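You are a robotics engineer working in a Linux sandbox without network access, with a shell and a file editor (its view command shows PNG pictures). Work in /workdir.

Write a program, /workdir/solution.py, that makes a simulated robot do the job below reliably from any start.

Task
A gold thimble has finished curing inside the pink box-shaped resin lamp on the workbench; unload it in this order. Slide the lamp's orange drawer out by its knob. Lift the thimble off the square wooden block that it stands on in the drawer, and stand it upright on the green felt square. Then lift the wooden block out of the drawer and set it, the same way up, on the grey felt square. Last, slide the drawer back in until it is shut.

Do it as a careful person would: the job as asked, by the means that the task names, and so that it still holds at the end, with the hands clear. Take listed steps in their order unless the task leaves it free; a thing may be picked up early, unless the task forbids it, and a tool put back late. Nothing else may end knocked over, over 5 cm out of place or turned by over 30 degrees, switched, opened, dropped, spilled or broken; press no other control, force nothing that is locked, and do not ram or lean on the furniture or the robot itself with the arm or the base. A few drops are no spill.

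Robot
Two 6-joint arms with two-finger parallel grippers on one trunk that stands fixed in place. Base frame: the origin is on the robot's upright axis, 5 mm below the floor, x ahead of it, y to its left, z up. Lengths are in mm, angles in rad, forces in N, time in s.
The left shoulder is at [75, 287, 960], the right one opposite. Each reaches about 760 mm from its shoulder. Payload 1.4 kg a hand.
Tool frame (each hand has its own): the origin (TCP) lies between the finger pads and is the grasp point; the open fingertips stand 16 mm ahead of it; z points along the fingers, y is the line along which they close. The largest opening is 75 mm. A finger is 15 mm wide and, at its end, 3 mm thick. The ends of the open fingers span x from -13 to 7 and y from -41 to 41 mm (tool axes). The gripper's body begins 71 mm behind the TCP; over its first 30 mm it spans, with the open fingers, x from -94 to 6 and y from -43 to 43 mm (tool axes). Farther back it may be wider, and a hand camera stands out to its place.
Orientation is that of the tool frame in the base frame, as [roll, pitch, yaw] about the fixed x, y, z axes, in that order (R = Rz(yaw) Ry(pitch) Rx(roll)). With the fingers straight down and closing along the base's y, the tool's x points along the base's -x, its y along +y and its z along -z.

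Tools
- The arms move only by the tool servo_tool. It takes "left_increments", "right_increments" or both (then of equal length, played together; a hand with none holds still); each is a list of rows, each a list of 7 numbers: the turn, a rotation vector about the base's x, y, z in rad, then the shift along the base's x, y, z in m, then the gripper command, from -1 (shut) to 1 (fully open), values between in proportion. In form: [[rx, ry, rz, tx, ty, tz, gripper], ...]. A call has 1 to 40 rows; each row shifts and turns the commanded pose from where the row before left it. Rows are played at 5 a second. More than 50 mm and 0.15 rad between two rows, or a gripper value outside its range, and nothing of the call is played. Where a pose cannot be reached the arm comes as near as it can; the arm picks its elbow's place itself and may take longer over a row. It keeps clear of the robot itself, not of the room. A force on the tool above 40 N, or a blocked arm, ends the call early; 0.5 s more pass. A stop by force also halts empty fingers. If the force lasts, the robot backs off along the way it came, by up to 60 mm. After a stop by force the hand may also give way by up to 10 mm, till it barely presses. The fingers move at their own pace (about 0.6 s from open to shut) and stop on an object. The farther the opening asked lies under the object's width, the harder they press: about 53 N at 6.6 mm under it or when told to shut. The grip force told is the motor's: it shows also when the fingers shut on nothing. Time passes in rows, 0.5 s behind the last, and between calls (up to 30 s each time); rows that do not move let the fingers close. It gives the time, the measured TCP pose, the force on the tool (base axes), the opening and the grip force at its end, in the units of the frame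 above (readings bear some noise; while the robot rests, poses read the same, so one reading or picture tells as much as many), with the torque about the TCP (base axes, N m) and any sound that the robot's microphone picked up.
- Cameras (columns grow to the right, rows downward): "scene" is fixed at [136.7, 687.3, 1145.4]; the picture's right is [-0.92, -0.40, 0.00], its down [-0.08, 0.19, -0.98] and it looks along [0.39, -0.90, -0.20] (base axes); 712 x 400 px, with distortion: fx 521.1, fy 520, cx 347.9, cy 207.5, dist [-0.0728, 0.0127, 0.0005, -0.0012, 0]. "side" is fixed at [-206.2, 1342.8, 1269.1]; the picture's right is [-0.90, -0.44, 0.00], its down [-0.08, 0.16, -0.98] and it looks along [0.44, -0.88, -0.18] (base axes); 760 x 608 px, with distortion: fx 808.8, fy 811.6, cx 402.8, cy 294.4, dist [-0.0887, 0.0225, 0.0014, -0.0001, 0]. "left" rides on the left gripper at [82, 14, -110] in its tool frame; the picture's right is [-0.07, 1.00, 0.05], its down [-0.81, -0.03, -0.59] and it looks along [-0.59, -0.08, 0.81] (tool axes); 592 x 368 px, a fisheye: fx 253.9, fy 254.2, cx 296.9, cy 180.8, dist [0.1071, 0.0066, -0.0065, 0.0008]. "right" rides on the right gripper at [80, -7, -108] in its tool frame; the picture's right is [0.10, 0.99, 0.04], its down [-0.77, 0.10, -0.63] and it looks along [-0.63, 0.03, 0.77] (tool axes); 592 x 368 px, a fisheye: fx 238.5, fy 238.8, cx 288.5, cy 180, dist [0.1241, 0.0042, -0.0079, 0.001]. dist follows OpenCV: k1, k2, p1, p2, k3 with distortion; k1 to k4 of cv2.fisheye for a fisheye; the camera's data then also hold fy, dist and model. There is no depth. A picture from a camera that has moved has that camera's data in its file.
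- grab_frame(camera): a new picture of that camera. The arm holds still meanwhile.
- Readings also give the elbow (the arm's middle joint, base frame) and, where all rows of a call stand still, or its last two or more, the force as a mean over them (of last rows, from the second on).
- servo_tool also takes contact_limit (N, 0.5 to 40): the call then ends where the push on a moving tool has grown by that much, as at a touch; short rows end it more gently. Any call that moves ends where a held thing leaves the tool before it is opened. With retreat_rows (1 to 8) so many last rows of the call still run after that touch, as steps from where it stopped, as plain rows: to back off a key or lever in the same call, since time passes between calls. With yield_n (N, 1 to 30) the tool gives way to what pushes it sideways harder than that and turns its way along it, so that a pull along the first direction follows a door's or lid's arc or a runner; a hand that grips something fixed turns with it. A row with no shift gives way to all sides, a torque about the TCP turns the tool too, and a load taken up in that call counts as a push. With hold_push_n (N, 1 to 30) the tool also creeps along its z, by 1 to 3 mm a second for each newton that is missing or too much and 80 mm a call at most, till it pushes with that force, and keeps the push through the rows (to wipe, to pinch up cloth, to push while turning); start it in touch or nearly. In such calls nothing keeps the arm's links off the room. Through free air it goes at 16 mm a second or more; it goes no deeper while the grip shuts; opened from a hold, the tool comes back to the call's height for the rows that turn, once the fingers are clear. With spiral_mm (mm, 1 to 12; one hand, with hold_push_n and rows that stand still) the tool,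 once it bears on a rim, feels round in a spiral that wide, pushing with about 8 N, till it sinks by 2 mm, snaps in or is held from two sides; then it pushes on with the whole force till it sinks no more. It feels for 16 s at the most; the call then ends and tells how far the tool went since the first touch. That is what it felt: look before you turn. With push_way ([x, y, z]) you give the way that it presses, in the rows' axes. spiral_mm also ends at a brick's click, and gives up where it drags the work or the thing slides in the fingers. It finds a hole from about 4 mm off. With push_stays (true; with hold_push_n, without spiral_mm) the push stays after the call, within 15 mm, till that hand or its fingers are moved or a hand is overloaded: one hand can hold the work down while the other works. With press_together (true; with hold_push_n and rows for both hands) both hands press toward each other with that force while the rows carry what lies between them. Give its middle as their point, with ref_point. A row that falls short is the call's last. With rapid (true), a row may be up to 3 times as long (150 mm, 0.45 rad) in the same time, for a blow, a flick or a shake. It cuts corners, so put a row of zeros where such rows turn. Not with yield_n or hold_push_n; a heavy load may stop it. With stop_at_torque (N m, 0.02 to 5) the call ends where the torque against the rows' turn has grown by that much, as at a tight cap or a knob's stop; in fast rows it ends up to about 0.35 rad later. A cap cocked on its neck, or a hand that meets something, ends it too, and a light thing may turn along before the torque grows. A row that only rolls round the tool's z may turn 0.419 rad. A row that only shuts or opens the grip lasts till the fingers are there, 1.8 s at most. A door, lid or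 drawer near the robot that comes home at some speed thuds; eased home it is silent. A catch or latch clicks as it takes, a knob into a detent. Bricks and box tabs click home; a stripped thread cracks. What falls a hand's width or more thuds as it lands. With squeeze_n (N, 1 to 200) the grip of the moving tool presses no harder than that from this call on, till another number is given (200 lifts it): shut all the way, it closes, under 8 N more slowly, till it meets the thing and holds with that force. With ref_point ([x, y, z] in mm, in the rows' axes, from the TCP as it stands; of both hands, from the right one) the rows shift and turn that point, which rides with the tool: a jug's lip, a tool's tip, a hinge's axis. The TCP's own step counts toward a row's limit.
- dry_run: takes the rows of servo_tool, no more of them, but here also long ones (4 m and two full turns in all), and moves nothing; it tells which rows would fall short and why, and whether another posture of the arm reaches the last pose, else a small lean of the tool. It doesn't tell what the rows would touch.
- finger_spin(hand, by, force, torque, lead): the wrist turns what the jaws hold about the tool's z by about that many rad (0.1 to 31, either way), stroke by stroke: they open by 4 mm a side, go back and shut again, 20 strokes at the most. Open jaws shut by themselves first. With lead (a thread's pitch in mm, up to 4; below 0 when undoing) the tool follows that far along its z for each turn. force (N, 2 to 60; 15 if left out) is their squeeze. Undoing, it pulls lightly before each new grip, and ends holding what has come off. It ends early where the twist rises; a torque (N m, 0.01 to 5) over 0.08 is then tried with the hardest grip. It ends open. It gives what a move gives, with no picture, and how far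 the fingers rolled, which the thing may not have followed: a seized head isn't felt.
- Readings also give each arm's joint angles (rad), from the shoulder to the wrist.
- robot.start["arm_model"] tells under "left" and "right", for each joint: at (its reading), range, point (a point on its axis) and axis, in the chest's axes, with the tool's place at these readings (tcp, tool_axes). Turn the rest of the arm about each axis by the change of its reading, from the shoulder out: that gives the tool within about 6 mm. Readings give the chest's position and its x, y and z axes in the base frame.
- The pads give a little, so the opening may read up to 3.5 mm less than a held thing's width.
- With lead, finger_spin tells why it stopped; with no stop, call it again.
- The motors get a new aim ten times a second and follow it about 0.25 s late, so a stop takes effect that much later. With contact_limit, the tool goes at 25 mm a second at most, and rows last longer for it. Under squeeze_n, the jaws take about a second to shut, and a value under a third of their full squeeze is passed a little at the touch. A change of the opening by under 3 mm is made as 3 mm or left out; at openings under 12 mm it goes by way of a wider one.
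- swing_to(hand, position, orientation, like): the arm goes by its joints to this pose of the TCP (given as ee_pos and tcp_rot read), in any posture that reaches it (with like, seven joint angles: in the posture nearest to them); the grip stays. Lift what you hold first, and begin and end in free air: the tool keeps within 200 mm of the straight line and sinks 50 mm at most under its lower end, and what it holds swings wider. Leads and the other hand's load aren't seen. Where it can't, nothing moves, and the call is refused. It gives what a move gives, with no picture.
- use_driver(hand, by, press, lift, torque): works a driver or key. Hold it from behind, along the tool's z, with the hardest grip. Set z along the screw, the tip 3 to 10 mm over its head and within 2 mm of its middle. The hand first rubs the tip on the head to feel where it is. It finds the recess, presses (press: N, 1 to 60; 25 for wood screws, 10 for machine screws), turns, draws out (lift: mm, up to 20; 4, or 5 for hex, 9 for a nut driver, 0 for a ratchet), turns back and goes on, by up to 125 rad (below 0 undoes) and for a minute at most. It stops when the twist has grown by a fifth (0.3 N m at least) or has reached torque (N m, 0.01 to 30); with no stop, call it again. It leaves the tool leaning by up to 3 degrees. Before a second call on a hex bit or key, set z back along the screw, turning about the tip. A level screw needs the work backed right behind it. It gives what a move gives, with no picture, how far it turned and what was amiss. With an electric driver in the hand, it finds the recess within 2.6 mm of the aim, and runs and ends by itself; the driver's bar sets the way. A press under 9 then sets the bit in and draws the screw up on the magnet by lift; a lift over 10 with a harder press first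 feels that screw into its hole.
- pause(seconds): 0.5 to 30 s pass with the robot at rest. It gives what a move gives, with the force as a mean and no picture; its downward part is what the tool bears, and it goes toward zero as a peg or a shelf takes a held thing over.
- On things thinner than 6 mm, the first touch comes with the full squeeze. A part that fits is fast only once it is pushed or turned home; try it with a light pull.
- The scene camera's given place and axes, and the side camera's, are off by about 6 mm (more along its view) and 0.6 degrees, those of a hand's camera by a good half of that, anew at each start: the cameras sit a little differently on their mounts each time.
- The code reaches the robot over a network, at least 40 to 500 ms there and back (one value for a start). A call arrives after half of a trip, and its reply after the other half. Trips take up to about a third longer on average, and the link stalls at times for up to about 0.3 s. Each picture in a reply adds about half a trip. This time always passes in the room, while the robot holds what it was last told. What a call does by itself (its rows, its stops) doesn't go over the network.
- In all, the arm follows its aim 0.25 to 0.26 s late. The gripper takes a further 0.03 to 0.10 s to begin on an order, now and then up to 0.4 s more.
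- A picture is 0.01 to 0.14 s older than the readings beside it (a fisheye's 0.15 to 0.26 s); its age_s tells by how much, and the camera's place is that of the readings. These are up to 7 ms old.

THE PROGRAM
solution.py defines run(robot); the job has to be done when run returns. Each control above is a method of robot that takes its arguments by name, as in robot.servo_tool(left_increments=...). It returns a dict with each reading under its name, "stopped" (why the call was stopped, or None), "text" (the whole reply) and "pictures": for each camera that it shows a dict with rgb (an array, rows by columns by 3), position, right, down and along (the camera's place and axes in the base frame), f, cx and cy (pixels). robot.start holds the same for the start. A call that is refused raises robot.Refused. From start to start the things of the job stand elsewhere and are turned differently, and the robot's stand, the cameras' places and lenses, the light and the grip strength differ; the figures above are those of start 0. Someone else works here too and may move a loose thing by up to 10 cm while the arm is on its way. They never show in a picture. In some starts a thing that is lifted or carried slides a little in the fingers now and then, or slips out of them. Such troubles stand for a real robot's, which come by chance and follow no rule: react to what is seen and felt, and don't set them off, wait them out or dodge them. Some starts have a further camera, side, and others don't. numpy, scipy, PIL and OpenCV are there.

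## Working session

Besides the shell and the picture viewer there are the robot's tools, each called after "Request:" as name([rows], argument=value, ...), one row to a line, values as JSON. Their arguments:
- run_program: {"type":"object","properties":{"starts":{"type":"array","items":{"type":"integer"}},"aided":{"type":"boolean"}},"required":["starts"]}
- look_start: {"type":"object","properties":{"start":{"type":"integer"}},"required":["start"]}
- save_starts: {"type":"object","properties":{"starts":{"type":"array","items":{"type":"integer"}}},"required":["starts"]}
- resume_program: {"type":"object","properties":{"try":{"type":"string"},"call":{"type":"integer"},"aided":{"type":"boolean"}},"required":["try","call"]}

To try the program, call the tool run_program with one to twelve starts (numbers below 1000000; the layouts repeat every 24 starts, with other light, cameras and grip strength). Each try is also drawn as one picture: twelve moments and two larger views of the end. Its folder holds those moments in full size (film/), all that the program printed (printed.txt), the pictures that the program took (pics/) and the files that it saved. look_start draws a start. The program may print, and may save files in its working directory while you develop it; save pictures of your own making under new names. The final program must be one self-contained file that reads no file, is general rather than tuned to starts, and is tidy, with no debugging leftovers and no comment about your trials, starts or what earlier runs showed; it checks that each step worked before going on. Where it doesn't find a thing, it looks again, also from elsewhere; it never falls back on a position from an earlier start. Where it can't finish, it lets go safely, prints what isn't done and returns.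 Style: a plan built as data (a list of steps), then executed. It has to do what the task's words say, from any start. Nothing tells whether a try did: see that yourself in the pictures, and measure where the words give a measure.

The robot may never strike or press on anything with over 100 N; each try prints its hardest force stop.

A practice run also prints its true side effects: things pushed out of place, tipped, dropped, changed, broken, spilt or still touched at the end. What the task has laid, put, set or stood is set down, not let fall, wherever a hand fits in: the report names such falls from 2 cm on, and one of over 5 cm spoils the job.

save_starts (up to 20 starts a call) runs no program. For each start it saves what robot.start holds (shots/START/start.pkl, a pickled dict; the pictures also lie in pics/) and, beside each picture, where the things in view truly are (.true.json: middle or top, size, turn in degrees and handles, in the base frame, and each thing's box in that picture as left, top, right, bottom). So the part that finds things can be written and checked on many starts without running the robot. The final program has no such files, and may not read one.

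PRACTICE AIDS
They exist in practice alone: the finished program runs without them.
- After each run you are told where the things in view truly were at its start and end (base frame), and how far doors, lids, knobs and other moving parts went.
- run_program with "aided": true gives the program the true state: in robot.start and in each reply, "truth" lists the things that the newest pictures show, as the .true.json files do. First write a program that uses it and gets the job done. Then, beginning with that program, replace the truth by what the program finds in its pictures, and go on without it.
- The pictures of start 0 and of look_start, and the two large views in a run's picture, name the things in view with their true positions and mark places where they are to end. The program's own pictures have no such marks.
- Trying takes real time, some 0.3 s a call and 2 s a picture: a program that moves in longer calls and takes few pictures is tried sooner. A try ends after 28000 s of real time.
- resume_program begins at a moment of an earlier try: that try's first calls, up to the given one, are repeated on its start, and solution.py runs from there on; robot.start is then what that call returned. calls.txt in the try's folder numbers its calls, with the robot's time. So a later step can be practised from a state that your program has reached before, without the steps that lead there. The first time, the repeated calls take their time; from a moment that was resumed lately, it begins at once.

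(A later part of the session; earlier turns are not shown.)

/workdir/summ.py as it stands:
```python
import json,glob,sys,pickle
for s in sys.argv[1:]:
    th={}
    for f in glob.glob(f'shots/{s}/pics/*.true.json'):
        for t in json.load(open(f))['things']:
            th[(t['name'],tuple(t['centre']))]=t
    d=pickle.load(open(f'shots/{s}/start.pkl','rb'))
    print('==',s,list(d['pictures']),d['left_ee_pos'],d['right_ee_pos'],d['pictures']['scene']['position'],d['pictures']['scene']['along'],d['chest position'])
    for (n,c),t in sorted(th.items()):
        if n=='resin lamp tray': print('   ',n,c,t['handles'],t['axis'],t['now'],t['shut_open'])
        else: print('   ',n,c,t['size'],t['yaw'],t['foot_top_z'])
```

View /workdir/m.png

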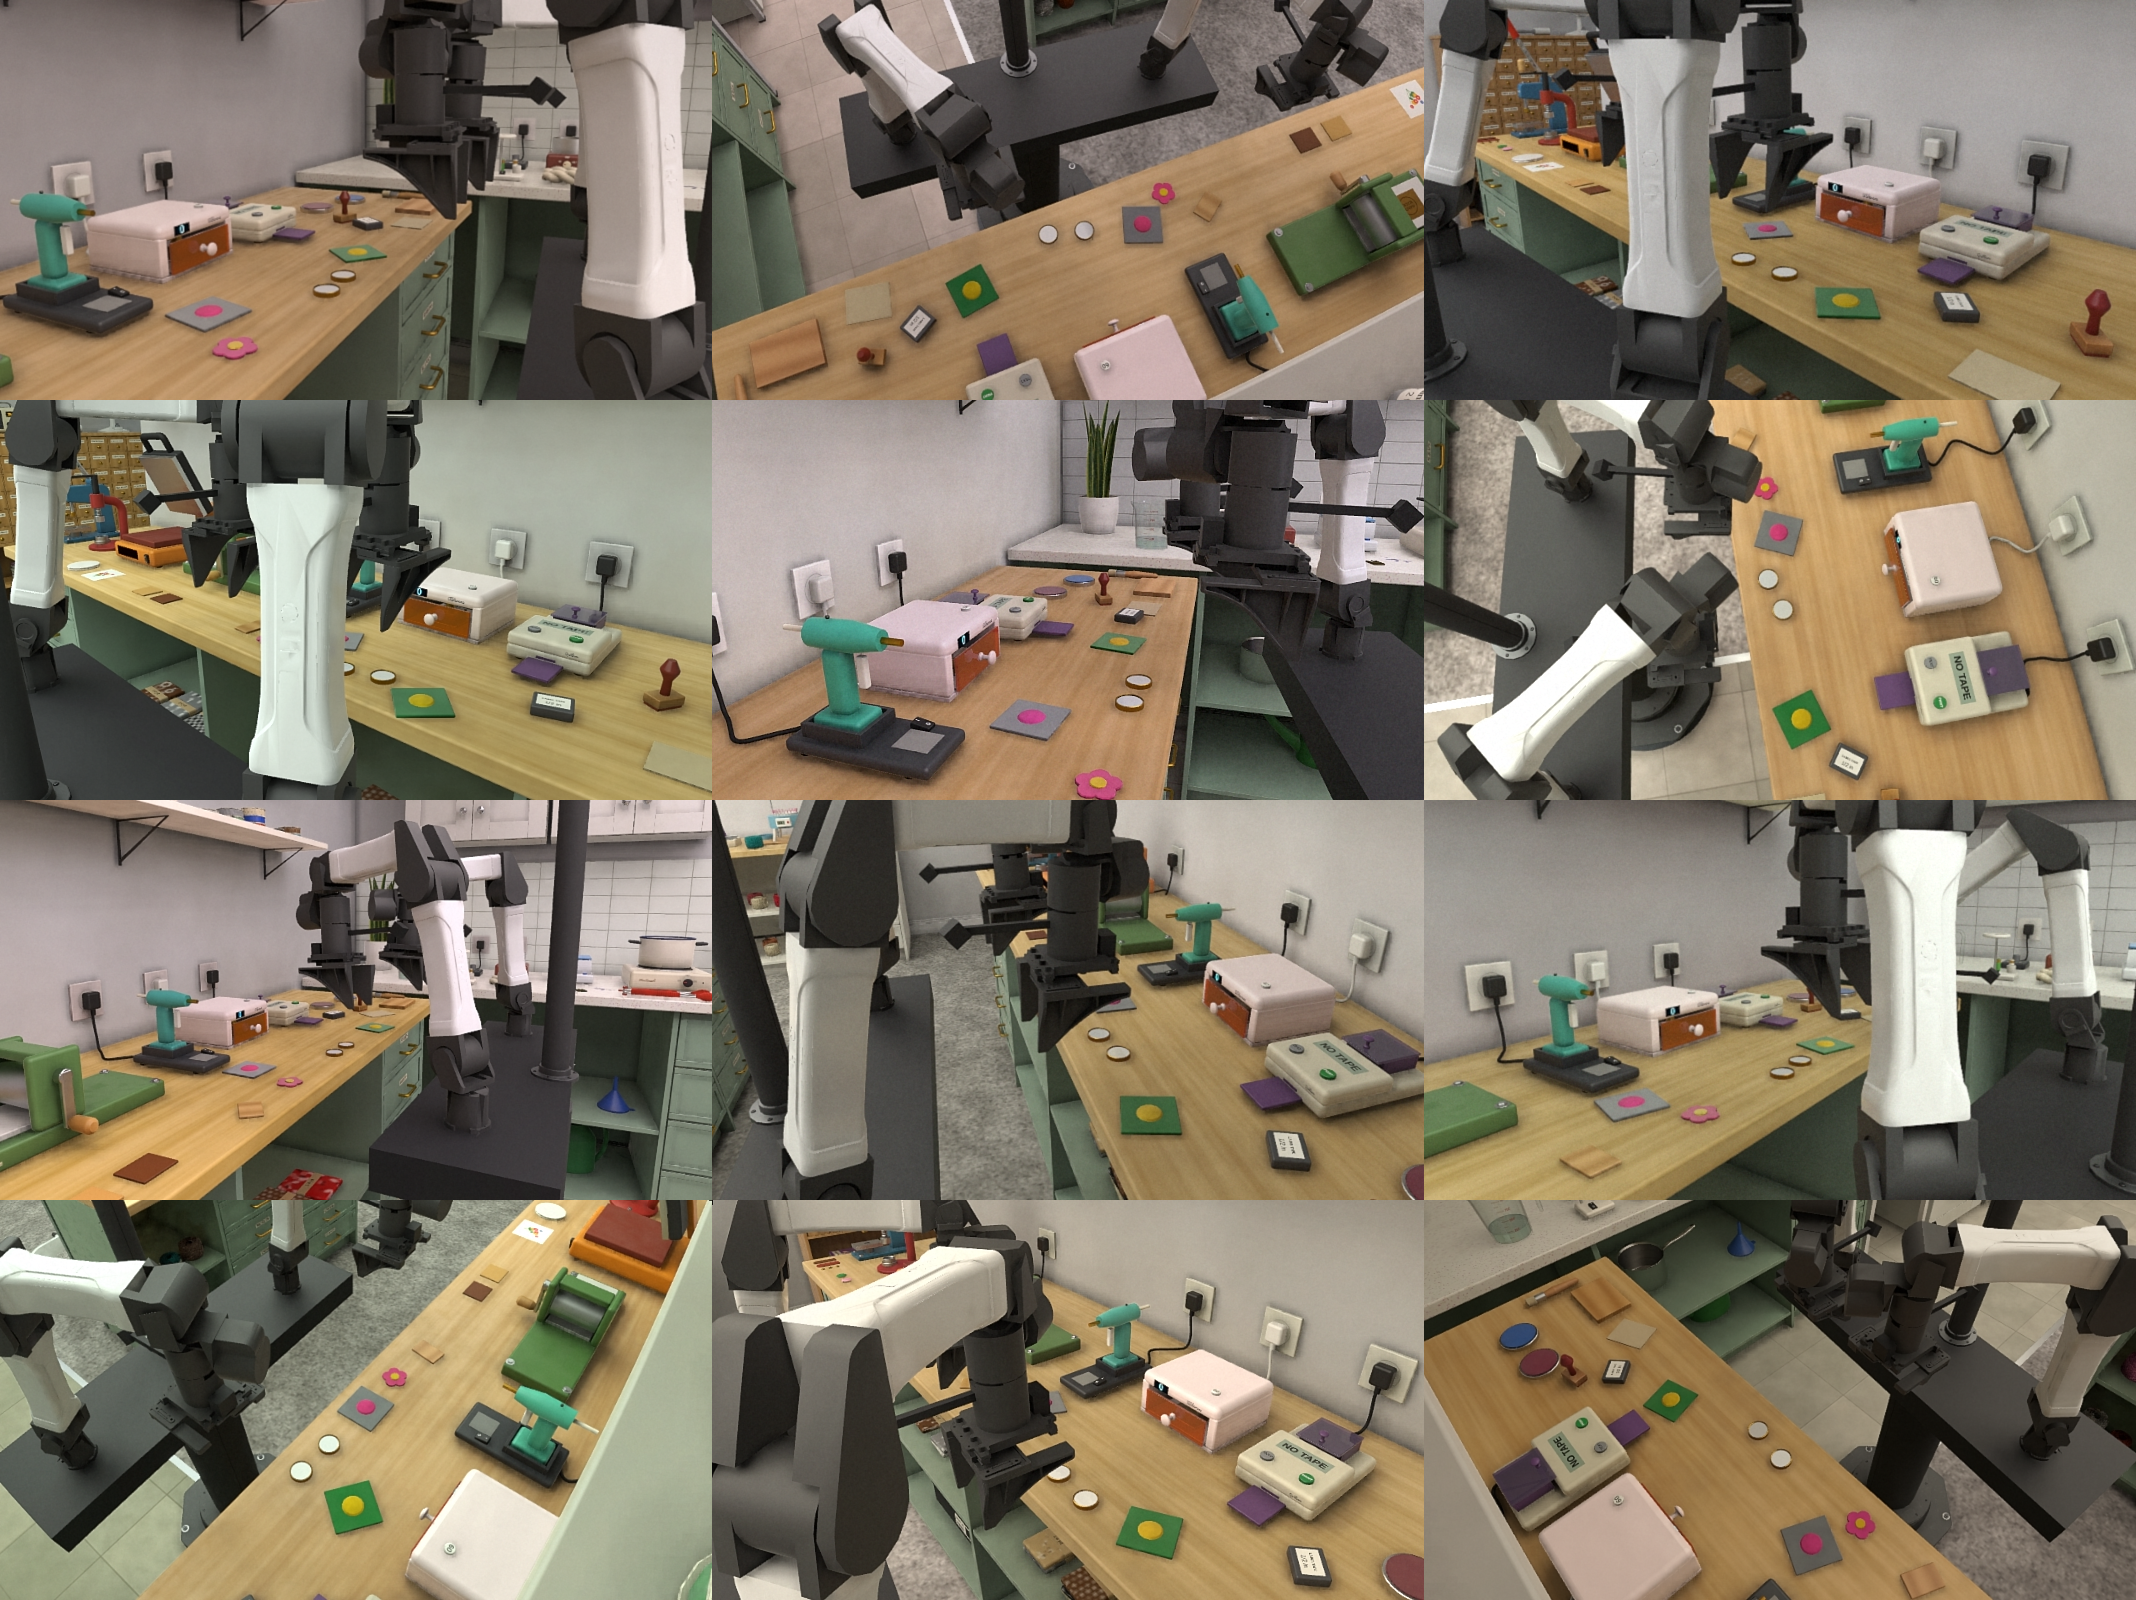

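```bash
cd /workdir; sed -i "s/else: print('   ',n,c,t\['size'\],t\['yaw'\],t\['foot_top_z'\])/elif n in ('thimble','felt patch','printing block','resin pendant','felt flower') or 'lamp' in n: print('   ',n,c,t.get('size'),t.get('yaw'),t.get('foot_top_z'))/" summ.py; python3 summ.py 0 1 2 3 4 5 6 7 8 9 10 11; cat shots/1/pics/000_scene.true.json
```

```text
== 0 ['scene', 'right', 'left', 'side'] [255.0, 94.4, 1027.5] [246.5, -115.9, 1027.2] [ 136.7  687.3 1145.4] [ 0.3871 -0.8991 -0.2047] [0.1, -0.1, 960.1]
    felt flower (465.0, 241.0, 868.0) [50.0, 48.0, 5.0] -93.0 [865.0, 870.0]
    felt patch (470.0, -148.0, 868.0) [80.0, 80.0, 6.0] 136.0 [865.0, 871.0]
    felt patch (552.0, 174.0, 868.0) [80.0, 80.0, 6.0] -103.0 [865.0, 871.0]
    printing block (735.0, 17.0, 890.0) [50.0, 50.0, 24.0] -92.0 [878.0, 902.0]
    resin lamp tray (729.0, 17.0, 884.0) [[659.0, 19.0, 900.0]] [-1.0, 0.03, 0.0] 0.0 [0.0, 105.0]
    resin pendant (443.0, 44.0, 869.0) [40.0, 40.0, 7.0] -127.0 [865.0, 872.0]
    resin pendant (445.0, -23.0, 869.0) [40.0, 40.0, 7.0] -45.0 [865.0, 872.0]
    thimble (735.0, 17.0, 913.0) [21.0, 20.0, 21.0] -92.0 [902.0, 924.0]
== 1 ['scene', 'right', 'left', 'side'] [265.7, 455.9, 1019.9] [296.9, -149.5, 1021.0] [ 685.9 -126.1 1793.3] [-0.352   0.105  -0.9301] [-0.1, -0.0, 960.0]
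    felt flower (370.0, 205.0, 862.0) [50.0, 48.0, 5.0] -88.0 [859.0, 864.0]
    felt patch (424.0, 137.0, 862.0) [80.0, 80.0, 6.0] 164.0 [859.0, 865.0]
    felt patch (455.0, -229.0, 862.0) [80.0, 80.0, 6.0] -167.0 [859.0, 865.0]
    printing block (672.0, 16.0, 884.0) [50.0, 50.0, 24.0] -85.0 [872.0, 896.0]
    resin lamp tray (666.0, 16.0, 878.0) [[597.0, 10.0, 894.0]] [-1.0, -0.09, 0.0] 0.0 [0.0, 105.0]
    resin pendant (388.0, -54.0, 863.0) [40.0, 40.0, 7.0] -68.0 [859.0, 866.0]
    resin pendant (402.0, 18.0, 863.0) [40.0, 40.0, 7.0] -103.0 [859.0, 866.0]
== 2 ['scene', 'right', 'left', 'side'] [266.8, 69.1, 1018.8] [277.7, -181.0, 1018.1] [-144.9 -590.2 1186.8] [ 0.711   0.6484 -0.2721] [-0.1, -0.0, 960.0]
    felt flower (421.0, 135.0, 859.0) [50.0, 48.0, 5.0] -96.0 [857.0, 862.0]
    felt patch (383.0, -257.0, 859.0) [80.0, 80.0, 6.0] 39.0 [857.0, 862.0]
    felt patch (520.0, 7.0, 859.0) [80.0, 80.0, 6.0] 144.0 [857.0, 862.0]
    printing block (674.0, -111.0, 882.0) [50.0, 50.0, 24.0] -95.0 [870.0, 894.0]
    resin lamp start key (660.0, -160.0, 948.0) None None None
    resin lamp tray (669.0, -110.0, 876.0) [[599.0, -104.0, 892.0]] [-1.0, 0.09, 0.0] 0.0 [0.0, 105.0]
    resin pendant (392.0, -57.0, 860.0) [40.0, 40.0, 7.0] -66.0 [857.0, 864.0]
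    resin pendant (395.0, -140.0, 860.0) [40.0, 40.0, 7.0] -41.0 [857.0, 864.0]
    thimble (674.0, -111.0, 904.0) [21.0, 20.0, 21.0] -95.0 [894.0, 915.0]
== 3 ['scene', 'right', 'left', 'side'] [259.6, 85.5, 1024.0] [295.3, -161.0, 1027.4] [-126.7 -511.6 1217.8] [ 0.7041  0.6436 -0.3001] [-0.1, -0.1, 959.9]
    felt flower (421.0, 168.0, 865.0) [50.0, 48.0, 5.0] -90.0 [862.0, 867.0]
    felt patch (412.0, -173.0, 865.0) [80.0, 80.0, 6.0] 43.0 [862.0, 868.0]
    felt patch (502.0, 70.0, 865.0) [80.0, 80.0, 6.0] 30.0 [862.0, 868.0]
    printing block (706.0, -37.0, 887.0) [50.0, 50.0, 24.0] -89.0 [875.0, 899.0]
    resin lamp start key (697.0, -87.0, 954.0) None None None
    resin lamp tray (701.0, -37.0, 881.0) [[631.0, -38.0, 897.0]] [-1.0, -0.02, 0.0] 0.0 [0.0, 105.0]
    resin pendant (416.0, -18.0, 866.0) [40.0, 40.0, 7.0] -76.0 [862.0, 869.0]
    resin pendant (436.0, -85.0, 866.0) [40.0, 40.0, 7.0] -89.0 [862.0, 869.0]
    thimble (706.0, -37.0, 909.0) [19.0, 18.0, 21.0] -89.0 [899.0, 920.0]
== 4 ['scene', 'right', 'left', 'side'] [260.8, 76.0, 1019.1] [280.5, -181.2, 1019.0] [ 388.5  578.8 1187.2] [ 0.1642 -0.9445 -0.2845] [0.2, 0.1, 959.9]
    felt flower (436.0, 127.0, 859.0) [50.0, 48.0, 5.0] -92.0 [857.0, 862.0]
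    felt patch (446.0, -286.0, 860.0) [80.0, 80.0, 6.0] 74.0 [857.0, 863.0]
    felt patch (536.0, 5.0, 860.0) [80.0, 80.0, 6.0] -12.0 [857.0, 863.0]
    printing block (698.0, -113.0, 882.0) [50.0, 50.0, 24.0] -96.0 [870.0, 894.0]
    resin lamp start key (682.0, -162.0, 948.0) None None None
    resin lamp tray (692.0, -113.0, 876.0) [[623.0, -105.0, 892.0]] [-0.99, 0.11, 0.0] 0.0 [0.0, 105.0]
    resin pendant (405.0, -127.0, 860.0) [40.0, 40.0, 7.0] -72.0 [857.0, 864.0]
    resin pendant (414.0, -58.0, 860.0) [40.0, 40.0, 7.0] -124.0 [857.0, 864.0]
    thimble (698.0, -113.0, 906.0) [20.0, 19.0, 24.0] -96.0 [894.0, 918.0]
== 5 ['scene', 'right', 'left', 'side'] [294.9, 158.1, 1016.4] [264.1, -63.3, 1016.5] [ 416.  -194.7 1762.6] [ 0.012   0.2511 -0.9679] [0.1, -0.0, 960.2]
    felt flower (444.0, 279.0, 857.0) [50.0, 48.0, 5.0] -80.0 [854.0, 859.0]
    felt patch (466.0, 180.0, 857.0) [80.0, 80.0, 6.0] -18.0 [854.0, 860.0]
    felt patch (485.0, -178.0, 857.0) [80.0, 80.0, 6.0] 113.0 [854.0, 860.0]
    printing block (733.0, 92.0, 879.0) [50.0, 50.0, 24.0] -83.0 [867.0, 891.0]
    resin lamp tray (728.0, 92.0, 873.0) [[658.0, 84.0, 889.0]] [-0.99, -0.11, 0.0] 0.0 [0.0, 105.0]
    resin pendant (440.0, 86.0, 858.0) [40.0, 40.0, 7.0] -65.0 [854.0, 861.0]
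    resin pendant (464.0, 25.0, 858.0) [40.0, 40.0, 7.0] -98.0 [854.0, 861.0]
== 6 ['scene', 'right', 'left', 'side'] [289.5, 167.7, 1012.7] [254.3, -101.7, 1011.5] [ -76.6 1009.6 1177.8] [ 0.4173 -0.8908 -0.1797] [0.0, -0.0, 960.0]
    felt flower (409.0, 246.0, 853.0) [50.0, 48.0, 5.0] -83.0 [850.0, 855.0]
    felt patch (431.0, -229.0, 853.0) [80.0, 80.0, 6.0] -12.0 [850.0, 856.0]
    felt patch (522.0, 219.0, 853.0) [80.0, 80.0, 6.0] -90.0 [850.0, 856.0]
    resin lamp tray (706.0, 33.0, 869.0) [[636.0, 29.0, 885.0]] [-1.0, -0.05, 0.0] 0.0 [0.0, 105.0]
    resin pendant (419.0, 41.0, 854.0) [40.0, 40.0, 7.0] -94.0 [850.0, 857.0]
    resin pendant (423.0, -29.0, 854.0) [40.0, 40.0, 7.0] -76.0 [850.0, 857.0]
== 7 ['scene', 'right', 'left', 'side'] [289.3, 161.9, 1015.6] [302.7, -143.2, 1016.0] [ 218.1 -671.3 1304.7] [ 0.255   0.8657 -0.4306] [0.0, -0.1, 960.1]
    felt flower (443.0, 260.0, 856.0) [50.0, 48.0, 5.0] -88.0 [854.0, 859.0]
    felt patch (451.0, -162.0, 857.0) [80.0, 80.0, 6.0] -108.0 [854.0, 859.0]
    felt patch (508.0, 184.0, 857.0) [80.0, 80.0, 6.0] 177.0 [854.0, 859.0]
    printing block (730.0, 45.0, 879.0) [50.0, 50.0, 24.0] -89.0 [867.0, 891.0]
    resin lamp start key (721.0, -6.0, 945.0) None None None
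    resin lamp tray (724.0, 45.0, 873.0) [[654.0, 44.0, 889.0]] [-1.0, -0.01, 0.0] 0.0 [0.0, 105.0]
    resin pendant (447.0, 65.0, 857.0) [40.0, 40.0, 7.0] -125.0 [854.0, 861.0]
    resin pendant (460.0, -3.0, 857.0) [40.0, 40.0, 7.0] -137.0 [854.0, 861.0]
== 8 ['scene', 'right', 'left', 'side'] [253.9, 97.2, 1028.6] [307.2, -300.1, 884.4] [ -71.3  600.2 1146.8] [ 0.6292 -0.7498 -0.2048] [0.0, -0.1, 959.8]
    felt flower (414.0, 205.0, 869.0) [50.0, 48.0, 5.0] -85.0 [866.0, 871.0]
    felt patch (472.0, -150.0, 869.0) [80.0, 80.0, 6.0] 79.0 [866.0, 872.0]
    felt patch (510.0, 247.0, 869.0) [80.0, 80.0, 6.0] -102.0 [866.0, 872.0]
    printing block (721.0, 21.0, 891.0) [50.0, 50.0, 24.0] -84.0 [879.0, 903.0]
    resin lamp tray (715.0, 20.0, 885.0) [[645.0, 13.0, 901.0]] [-0.99, -0.11, 0.0] 0.0 [0.0, 105.0]
    resin pendant (432.0, 22.0, 870.0) [40.0, 40.0, 7.0] -111.0 [866.0, 873.0]
    resin pendant (448.0, -44.0, 870.0) [40.0, 40.0, 7.0] -30.0 [866.0, 873.0]
    thimble (721.0, 21.0, 915.0) [19.0, 18.0, 23.0] -84.0 [903.0, 926.0]
== 9 ['scene', 'right', 'left', 'side'] [306.1, 300.4, 1031.7] [305.1, -153.8, 1032.3] [ 750.2 -366.9 1597.1] [-0.3633  0.5038 -0.7837] [-0.1, -0.1, 960.1]
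    felt flower (441.0, 192.0, 870.0) [50.0, 48.0, 5.0] -87.0 [868.0, 873.0]
    felt patch (438.0, 94.0, 870.0) [80.0, 80.0, 6.0] 89.0 [868.0, 873.0]
    felt patch (538.0, -86.0, 870.0) [80.0, 80.0, 6.0] 142.0 [868.0, 873.0]
    printing block (721.0, -46.0, 893.0) [50.0, 50.0, 24.0] -91.0 [881.0, 905.0]
    resin lamp tray (715.0, -46.0, 887.0) [[645.0, -44.0, 903.0]] [-1.0, 0.02, 0.0] 0.0 [0.0, 105.0]
    resin pendant (427.0, -86.0, 871.0) [40.0, 40.0, 7.0] -37.0 [868.0, 875.0]
    resin pendant (432.0, -13.0, 871.0) [40.0, 40.0, 7.0] -128.0 [868.0, 875.0]
== 10 ['scene', 'right', 'left', 'side'] [316.6, 235.1, 1022.6] [264.3, -68.1, 1022.7] [ 147.2 -493.7 1406.5] [ 0.451   0.7188 -0.5291] [0.0, 0.0, 959.9]
    felt flower (428.0, 268.0, 863.0) [50.0, 48.0, 5.0] -83.0 [861.0, 866.0]
    felt patch (500.0, -93.0, 864.0) [80.0, 80.0, 6.0] 39.0 [861.0, 866.0]
    felt patch (526.0, 288.0, 864.0) [80.0, 80.0, 6.0] 74.0 [861.0, 866.0]
    printing block (738.0, 91.0, 886.0) [50.0, 50.0, 24.0] -84.0 [874.0, 898.0]
    resin lamp tray (733.0, 90.0, 880.0) [[663.0, 82.0, 896.0]] [-0.99, -0.11, 0.0] 0.0 [0.0, 105.0]
    resin pendant (450.0, 85.0, 864.0) [40.0, 40.0, 7.0] -122.0 [861.0, 868.0]
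    resin pendant (455.0, 9.0, 864.0) [40.0, 40.0, 7.0] -90.0 [861.0, 868.0]
== 11 ['scene', 'right', 'left', 'side'] [253.6, 97.6, 1030.3] [254.5, -95.5, 1030.6] [ 727.9  409.8 1626.2] [-0.3638 -0.4965 -0.7881] [0.0, -0.0, 960.2]
    felt flower (447.0, 221.0, 872.0) [50.0, 48.0, 5.0] -85.0 [869.0, 874.0]
    felt patch (534.0, 200.0, 872.0) [80.0, 80.0, 6.0] 73.0 [869.0, 875.0]
    felt patch (583.0, -201.0, 872.0) [80.0, 80.0, 6.0] 24.0 [869.0, 875.0]
    printing block (758.0, 48.0, 894.0) [50.0, 50.0, 24.0] -83.0 [882.0, 906.0]
    resin lamp tray (753.0, 48.0, 888.0) [[683.0, 39.0, 904.0]] [-0.99, -0.12, 0.0] 0.0 [0.0, 105.0]
    resin pendant (481.0, -36.0, 873.0) [40.0, 40.0, 7.0] -34.0 [869.0, 876.0]
    resin pendant (482.0, 41.0, 873.0) [40.0, 40.0, 7.0] -125.0 [869.0, 876.0]
{"time_s": 0.0, "things": [{"name": "resin lamp tray", "centre": [666.0, 16.0, 878.0], "handles": [[597.0, 10.0, 894.0]], "moves": "slides", "axis": [-1.0, -0.09, 0.0], "now": 0.0, "shut_open": [0.0, 105.0], "box": [369, 316, 443, 349]}, {"name": "felt patch", "centre": [455.0, -229.0, 862.0], "size": [80.0, 80.0, 6.0], "yaw": -167.0, "tilt": 0, "foot_top_z": [859.0, 865.0], "box": [233, 264, 287, 319]}, {"name": "printing block", "centre": [672.0, 16.0, 884.0], "size": [50.0, 50.0, 24.0], "yaw": -85.0, "tilt": 0, "foot_top_z": [872.0, 896.0]}, {"name": "felt patch", "centre": [424.0, 137.0, 862.0], "size": [80.0, 80.0, 6.0], "yaw": 164.0, "tilt": 0, "foot_top_z": [859.0, 865.0], "box": [410, 206, 451, 244]}, {"name": "resin pendant", "centre": [388.0, -54.0, 863.0], "size": [40.0, 40.0, 7.0], "yaw": -68.0, "tilt": 0, "foot_top_z": [859.0, 866.0], "box": [326, 224, 346, 245]}, {"name": "leather patch", "centre": [343.0, 570.0, 861.0], "size": [60.0, 52.0, 4.0], "yaw": -85.0, "tilt": 0, "foot_top_z":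 [859.0, 863.0], "box": [577, 126, 610, 154]}, {"name": "resin pendant", "centre": [402.0, 18.0, 863.0], "size": [40.0, 40.0, 7.0], "yaw": -103.0, "tilt": 0, "foot_top_z": [859.0, 866.0], "box": [362, 220, 383, 241]}, {"name": "embosser crank", "centre": [479.0, 572.0, 918.0], "handles": [[463.0, 570.0, 895.0]], "moves": "turns", "axis": [1.0, 0.09, 0.0], "pivot": [503.0, 574.0, 960.0], "now": 0.0, "shut_open": [0.0, 1080.0], "box": [617, 171, 658, 196]}, {"name": "leather patch", "centre": [335.0, 660.0, 861.0], "size": [60.0, 52.0, 4.0], "yaw": -85.0, "tilt": 0, "foot_top_z": [859.0, 863.0], "box": [608, 115, 640, 142]}, {"name": "wooden tag", "centre": [426.0, 284.0, 862.0], "size": [40.0, 60.0, 5.0], "yaw": -141.0, "tilt": 0, "foot_top_z": [859.0, 864.0], "box": [481, 191, 510, 222]}, {"name": "tape cassette", "centre": [490.0, -343.0, 867.0], "size": [56.0, 46.0, 16.0], "yaw": -54.0, "tilt": 0, "foot_top_z": [859.0, 875.0], "box": [187, 305, 225, 343]}, {"name": "felt flower", "centre": [370.0, 205.0, 862.0], "size": [50.0, 48.0, 5.0], "yaw": -88.0, "tilt": 0, "foot_top_z": [859.0, 864.0], "box": [439, 183, 463, 204]}, {"name": "embosser roller", "centre": [573.0, 580.0, 933.0], "moves": "turns", "axis": [-1.0, -0.09, 0.0], "pivot": [573.0, 580.0, 933.0], "now": 0.0, "shut_open": [0.0, 360.0], "box": [638, 192, 687, 250]}, {"name": "chipboard tag", "centre": [422.0, -433.0, 861.0], "size": [90.0, 70.0, 3.0], "yaw": -96.0, "tilt": 0, "foot_top_z": [859.0, 862.0], "box": [133, 282, 180, 326]}, {"name": "label printer text key", "centre": [648.0, -171.0, 911.0], "handles": [[648.0, -171.0, 914.0]], "moves": "slides", "axis": [0.0, 0.0, -1.0], "now": -0.0, "shut_open": [0.0, 3.0], "box": [307, 374, 320, 386]}, {"name": "embosser bed", "centre": [566.0, 655.0, 895.0], "moves":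 "slides", "axis": [0.09, -1.0, 0.0], "now": 0.0, "shut_open": [0.0, 200.0], "box": [630, 175, 726, 253]}]}
```

```bash
cd /workdir; python3 -c "
from PIL import Image
W=Image.new('RGB',(1800,1200))
cr=[(10,(410,130,590,270)),(7,(470,140,650,280)),(5,(440,90,620,230)),(2,(370,140,550,280)),(4,(140,180,320,320)),(9,(390,260,570,400))]
for i,(s,b) in enumerate(cr):
    im=Image.open(f'shots/{s}/pics/000_scene.png').crop(b).resize((600,466),Image.LANCZOS)
    W.paste(im,((i%3)*600,(i//3)*466))
W.crop((0,0,1800,932)).save('m.png')
W=Image.new('RGB',(1800,1200))
cr=[(10,(170,120,400,330)),(7,(220,40,450,260)),(0,(340,20,570,230)),(2,(200,20,430,230)),(4,(420,20,712,280)),(3,(130,30,470,260))]
for i,(s,b) in enumerate(cr):
    im=Image.open(f'shots/{s}/pics/000_scene.png').crop(b); im=im.resize((600,int(600*im.size[1]/im.size[0])),Image.LANCZOS)
    im=im.point(lambda v:int(255*(v/255)**0.6))
    W.paste(im,((i%3)*600,(i//3)*600))
W.save('m2.png')
import pickle
for s in range(12):
    d=pickle.load(open(f'shots/{s}/start.pkl','rb'))
    print(s,d['left_tcp_rot'],d['right_tcp_rot'],d['left_joint angles'],d['right_joint angles'],d['left_grip_width'],d['right_grip_width'],[(c,p['rgb'].shape,p['f'],p['model']) for c,p in d['pictures'].items() if c in('left','right')])
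"
```

```text
0 [-3.133, -0.003, 3.14] [3.136, -0.002, -3.138] [0.707, 0.178, 0.0, 1.442, 1.518, 1.562, 0.703] [0.672, 0.099, 0.0, 1.532, 1.506, 1.566, 0.668] 74.9 74.9 [('right', (368, 592, 3), 238.5, 'fisheye'), ('left', (368, 592, 3), 253.9, 'fisheye')]
1 [3.13, -0.002, -3.138] [3.137, -0.004, -3.138] [-0.552, 0.089, 0.0, 1.573, 1.473, 1.581, -0.548] [0.489, 0.192, 0.0, 1.452, 1.499, 1.564, 0.485] 75.0 75.0 [('right', (368, 592, 3), 247.2, 'fisheye'), ('left', (368, 592, 3), 244.6, 'fisheye')]
2 [-3.112, 0.019, 3.138] [-3.14, -0.016, -3.138] [0.74, 0.246, 0.0, 1.389, 1.471, 1.56, 0.737] [0.424, 0.08, 0.0, 1.595, 1.482, 1.567, 0.422] 75.2 75.2 [('right', (368, 592, 3), 263.3, 'fisheye'), ('left', (368, 592, 3), 262.9, 'fisheye')]
3 [-3.141, 0.003, 3.138] [3.135, 0.019, -3.138] [0.723, 0.213, 0.0, 1.412, 1.513, 1.573, 0.721] [0.464, 0.152, 0.0, 1.471, 1.499, 1.573, 0.461] 75.0 75.0 [('right', (368, 592, 3), 233.4, 'fisheye'), ('left', (368, 592, 3), 255.9, 'fisheye')]
4 [-3.135, -0.003, 3.138] [3.133, 0.005, 3.131] [0.738, 0.241, 0.0, 1.4, 1.501, 1.564, 0.735] [0.419, 0.07, 0.0, 1.599, 1.466, 1.566, 0.428] 74.9 74.9 [('right', (368, 592, 3), 259.4, 'fisheye'), ('left', (368, 592, 3), 251.4, 'fisheye')]
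5 [3.138, 0.005, 3.138] [3.133, -0.002, -3.138] [0.473, 0.162, 0.0, 1.504, 1.473, 1.576, 0.471] [0.757, 0.281, 0.0, 1.356, 1.499, 1.562, 0.754] 75.1 75.1 [('right', (368, 592, 3), 241.7, 'fisheye'), ('left', (368, 592, 3), 258.3, 'fisheye')]
6 [-3.13, 0.007, -3.138] [-3.138, 0.005, -3.14] [0.447, 0.117, 0.0, 1.569, 1.443, 1.564, 0.449] [0.698, 0.148, 0.0, 1.539, 1.452, 1.576, 0.695] 75.0 75.0 [('right', (368, 592, 3), 253.5, 'fisheye'), ('left', (368, 592, 3), 253.2, 'fisheye')]
7 [-3.135, -0.007, 3.138] [-3.14, 0.01, -3.138] [0.463, 0.141, 0.0, 1.532, 1.471, 1.562, 0.459] [0.504, 0.213, 0.0, 1.445, 1.477, 1.578, 0.501] 75.0 75.0 [('right', (368, 592, 3), 242.9, 'fisheye'), ('left', (368, 592, 3), 255.6, 'fisheye')]
8 [-3.133, -0.004, 3.138] [-3.136, 0.007, -3.134] [0.702, 0.168, 0.0, 1.45, 1.52, 1.562, 0.698] [0.003, 0.138, 0.0, 2.065, 0.932, 1.576, -0.003] 75.0 75.0 [('right', (368, 592, 3), 254.1, 'fisheye'), ('left', (368, 592, 3), 242.0, 'fisheye')]
9 [-3.135, 0.002, 3.141] [3.122, 0.049, 3.14] [-0.005, 0.084, 0.0, 1.531, 1.525, 1.564, -0.005] [0.471, 0.171, 0.0, 1.422, 1.496, 1.576, 0.471] 75.0 75.0 [('right', (368, 592, 3), 262.3, 'fisheye'), ('left', (368, 592, 3), 257.0, 'fisheye')]
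10 [-3.133, 0.001, -3.141] [3.136, 0.002, -3.14] [0.209, 0.145, 0.0, 1.501, 1.494, 1.564, 0.209] [0.75, 0.274, 0.0, 1.342, 1.522, 1.569, 0.749] 75.0 75.0 [('right', (368, 592, 3), 273.9, 'fisheye'), ('left', (368, 592, 3), 245.3, 'fisheye')]
11 [-3.135, -0.003, 3.136] [3.129, 0.0, -3.138] [0.702, 0.169, 0.0, 1.44, 1.529, 1.564, 0.698] [0.705, 0.173, 0.0, 1.436, 1.527, 1.562, 0.702] 75.1 75.1 [('right', (368, 592, 3), 256.7, 'fisheye'), ('left', (368, 592, 3), 257.9, 'fisheye')]
```

View /workdir/m.png

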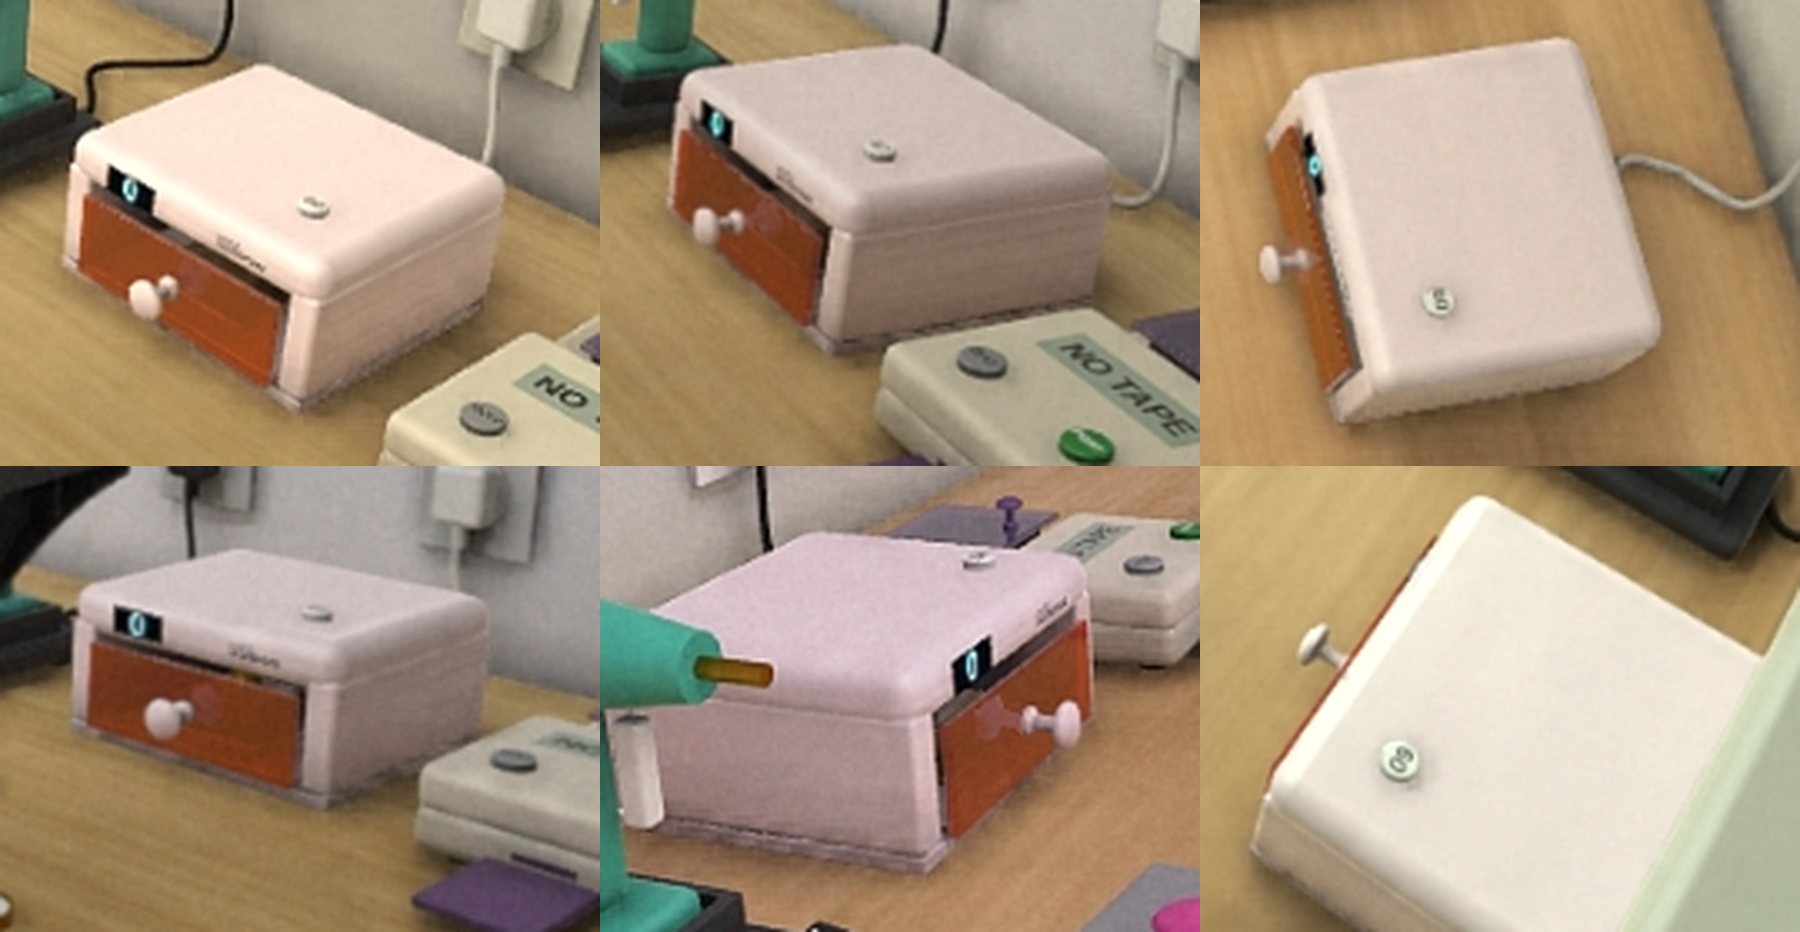

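View /workdir/m2.png

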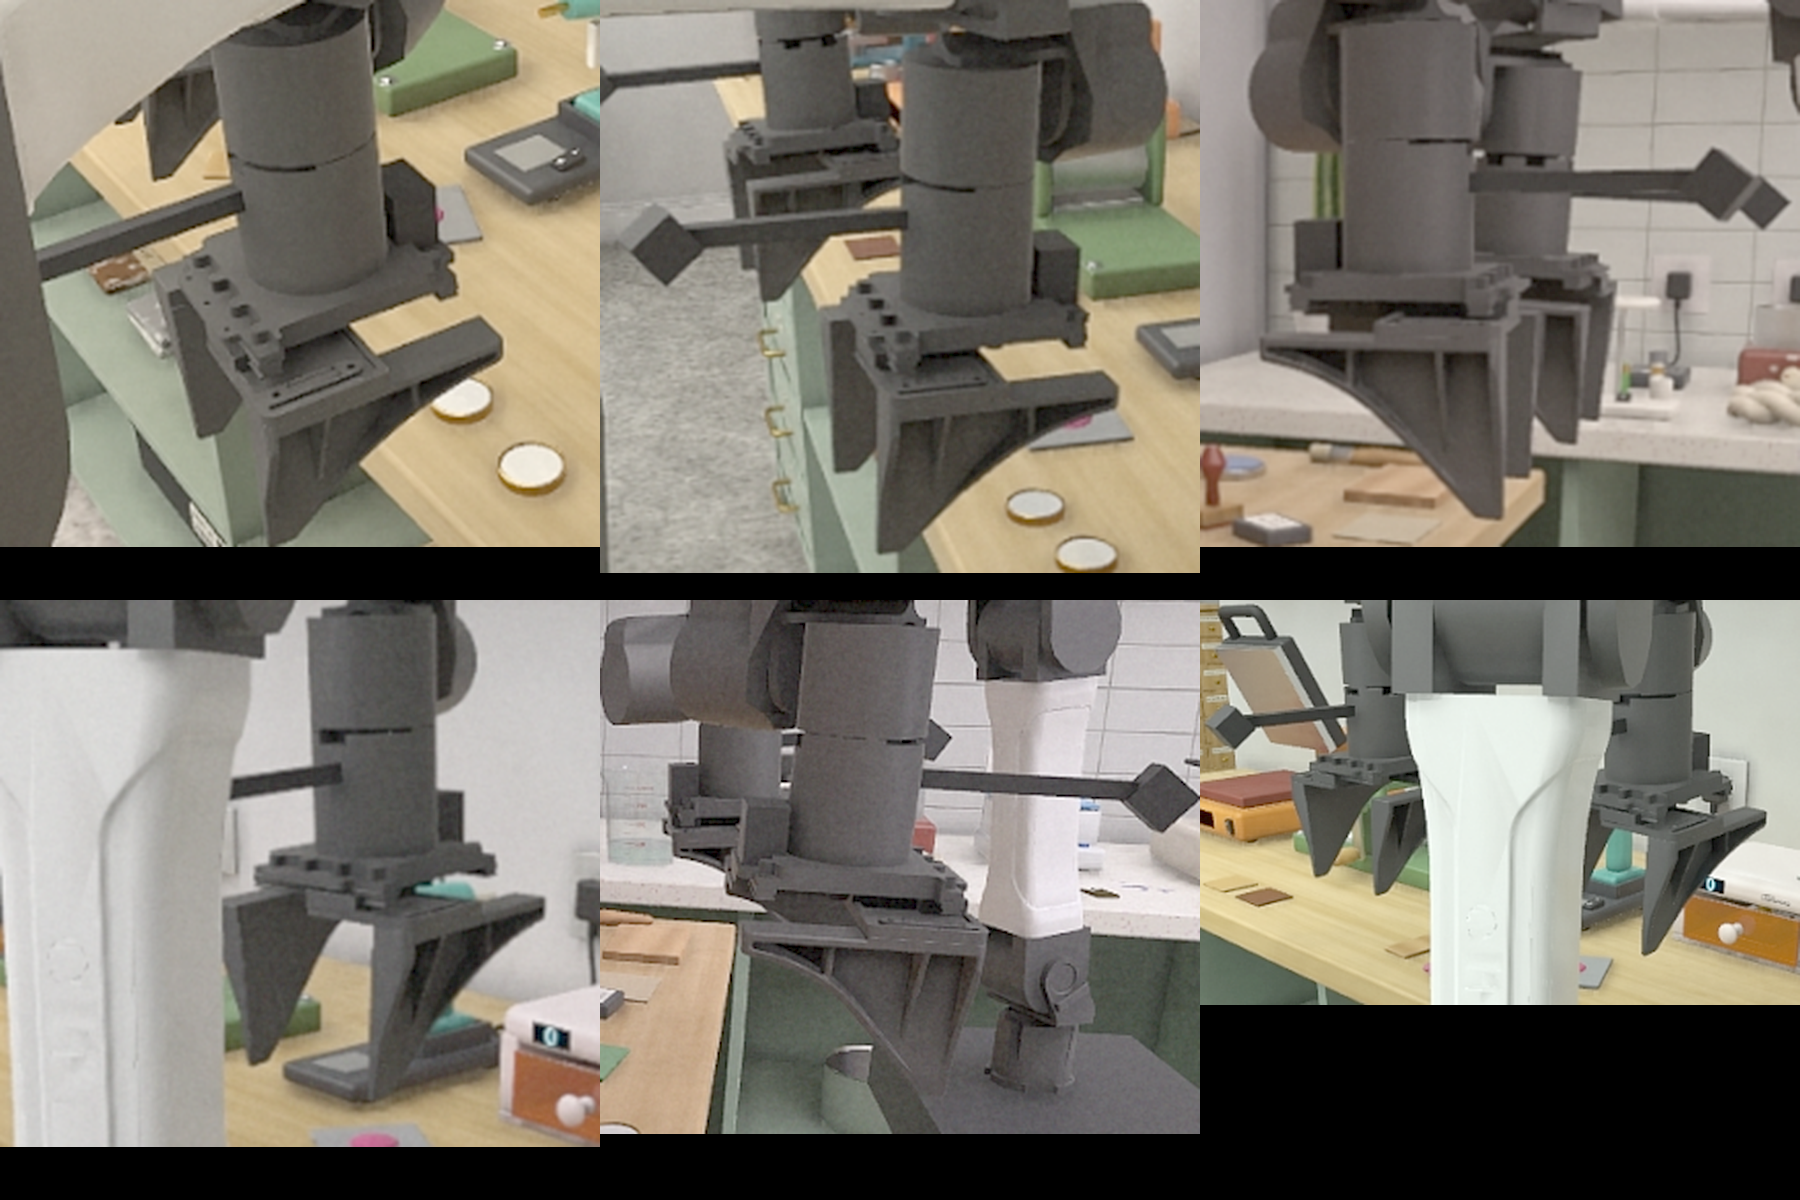

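Request:
save_starts(starts=[12,13,14,15,16,17,18,19,20,21,22,23,24,25,48,49])

```text
shots/12: start.pkl, pics/000_scene.true.json, pics/000_right.true.json, pics/000_left.true.json, pics/000_side.true.json
shots/13: start.pkl, pics/000_scene.true.json, pics/000_right.true.json, pics/000_left.true.json, pics/000_side.true.json
shots/14: start.pkl, pics/000_scene.true.json, pics/000_right.true.json, pics/000_left.true.json, pics/000_side.true.json
shots/15: start.pkl, pics/000_scene.true.json, pics/000_right.true.json, pics/000_left.true.json, pics/000_side.true.json
shots/16: start.pkl, pics/000_scene.true.json, pics/000_right.true.json, pics/000_left.true.json, pics/000_side.true.json
shots/17: start.pkl, pics/000_scene.true.json, pics/000_right.true.json, pics/000_left.true.json, pics/000_side.true.json
shots/18: start.pkl, pics/000_scene.true.json, pics/000_right.true.json, pics/000_left.true.json, pics/000_side.true.json
shots/19: start.pkl, pics/000_scene.true.json, pics/000_right.true.json, pics/000_left.true.json, pics/000_side.true.json
shots/20: start.pkl, pics/000_scene.true.json, pics/000_right.true.json, pics/000_left.true.json, pics/000_side.true.json
shots/21: start.pkl, pics/000_scene.true.json, pics/000_right.true.json, pics/000_left.true.json, pics/000_side.true.json
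shots/22: start.pkl, pics/000_scene.true.json, pics/000_right.true.json, pics/000_left.true.json, pics/000_side.true.json
shots/23: start.pkl, pics/000_scene.true.json, pics/000_right.true.json, pics/000_left.true.json, pics/000_side.true.json
shots/24: start.pkl, pics/000_scene.true.json, pics/000_right.true.json, pics/000_left.true.json, pics/000_side.true.json
shots/25: start.pkl, pics/000_scene.true.json, pics/000_right.true.json, pics/000_left.true.json, pics/000_side.true.json
shots/48: start.pkl, pics/000_scene.true.json, pics/000_right.true.json, pics/000_left.true.json, pics/000_side.true.json
shots/49: start.pkl, pics/000_scene.true.json, pics/000_right.true.json, pics/000_left.true.json, pics/000_side.true.json
```

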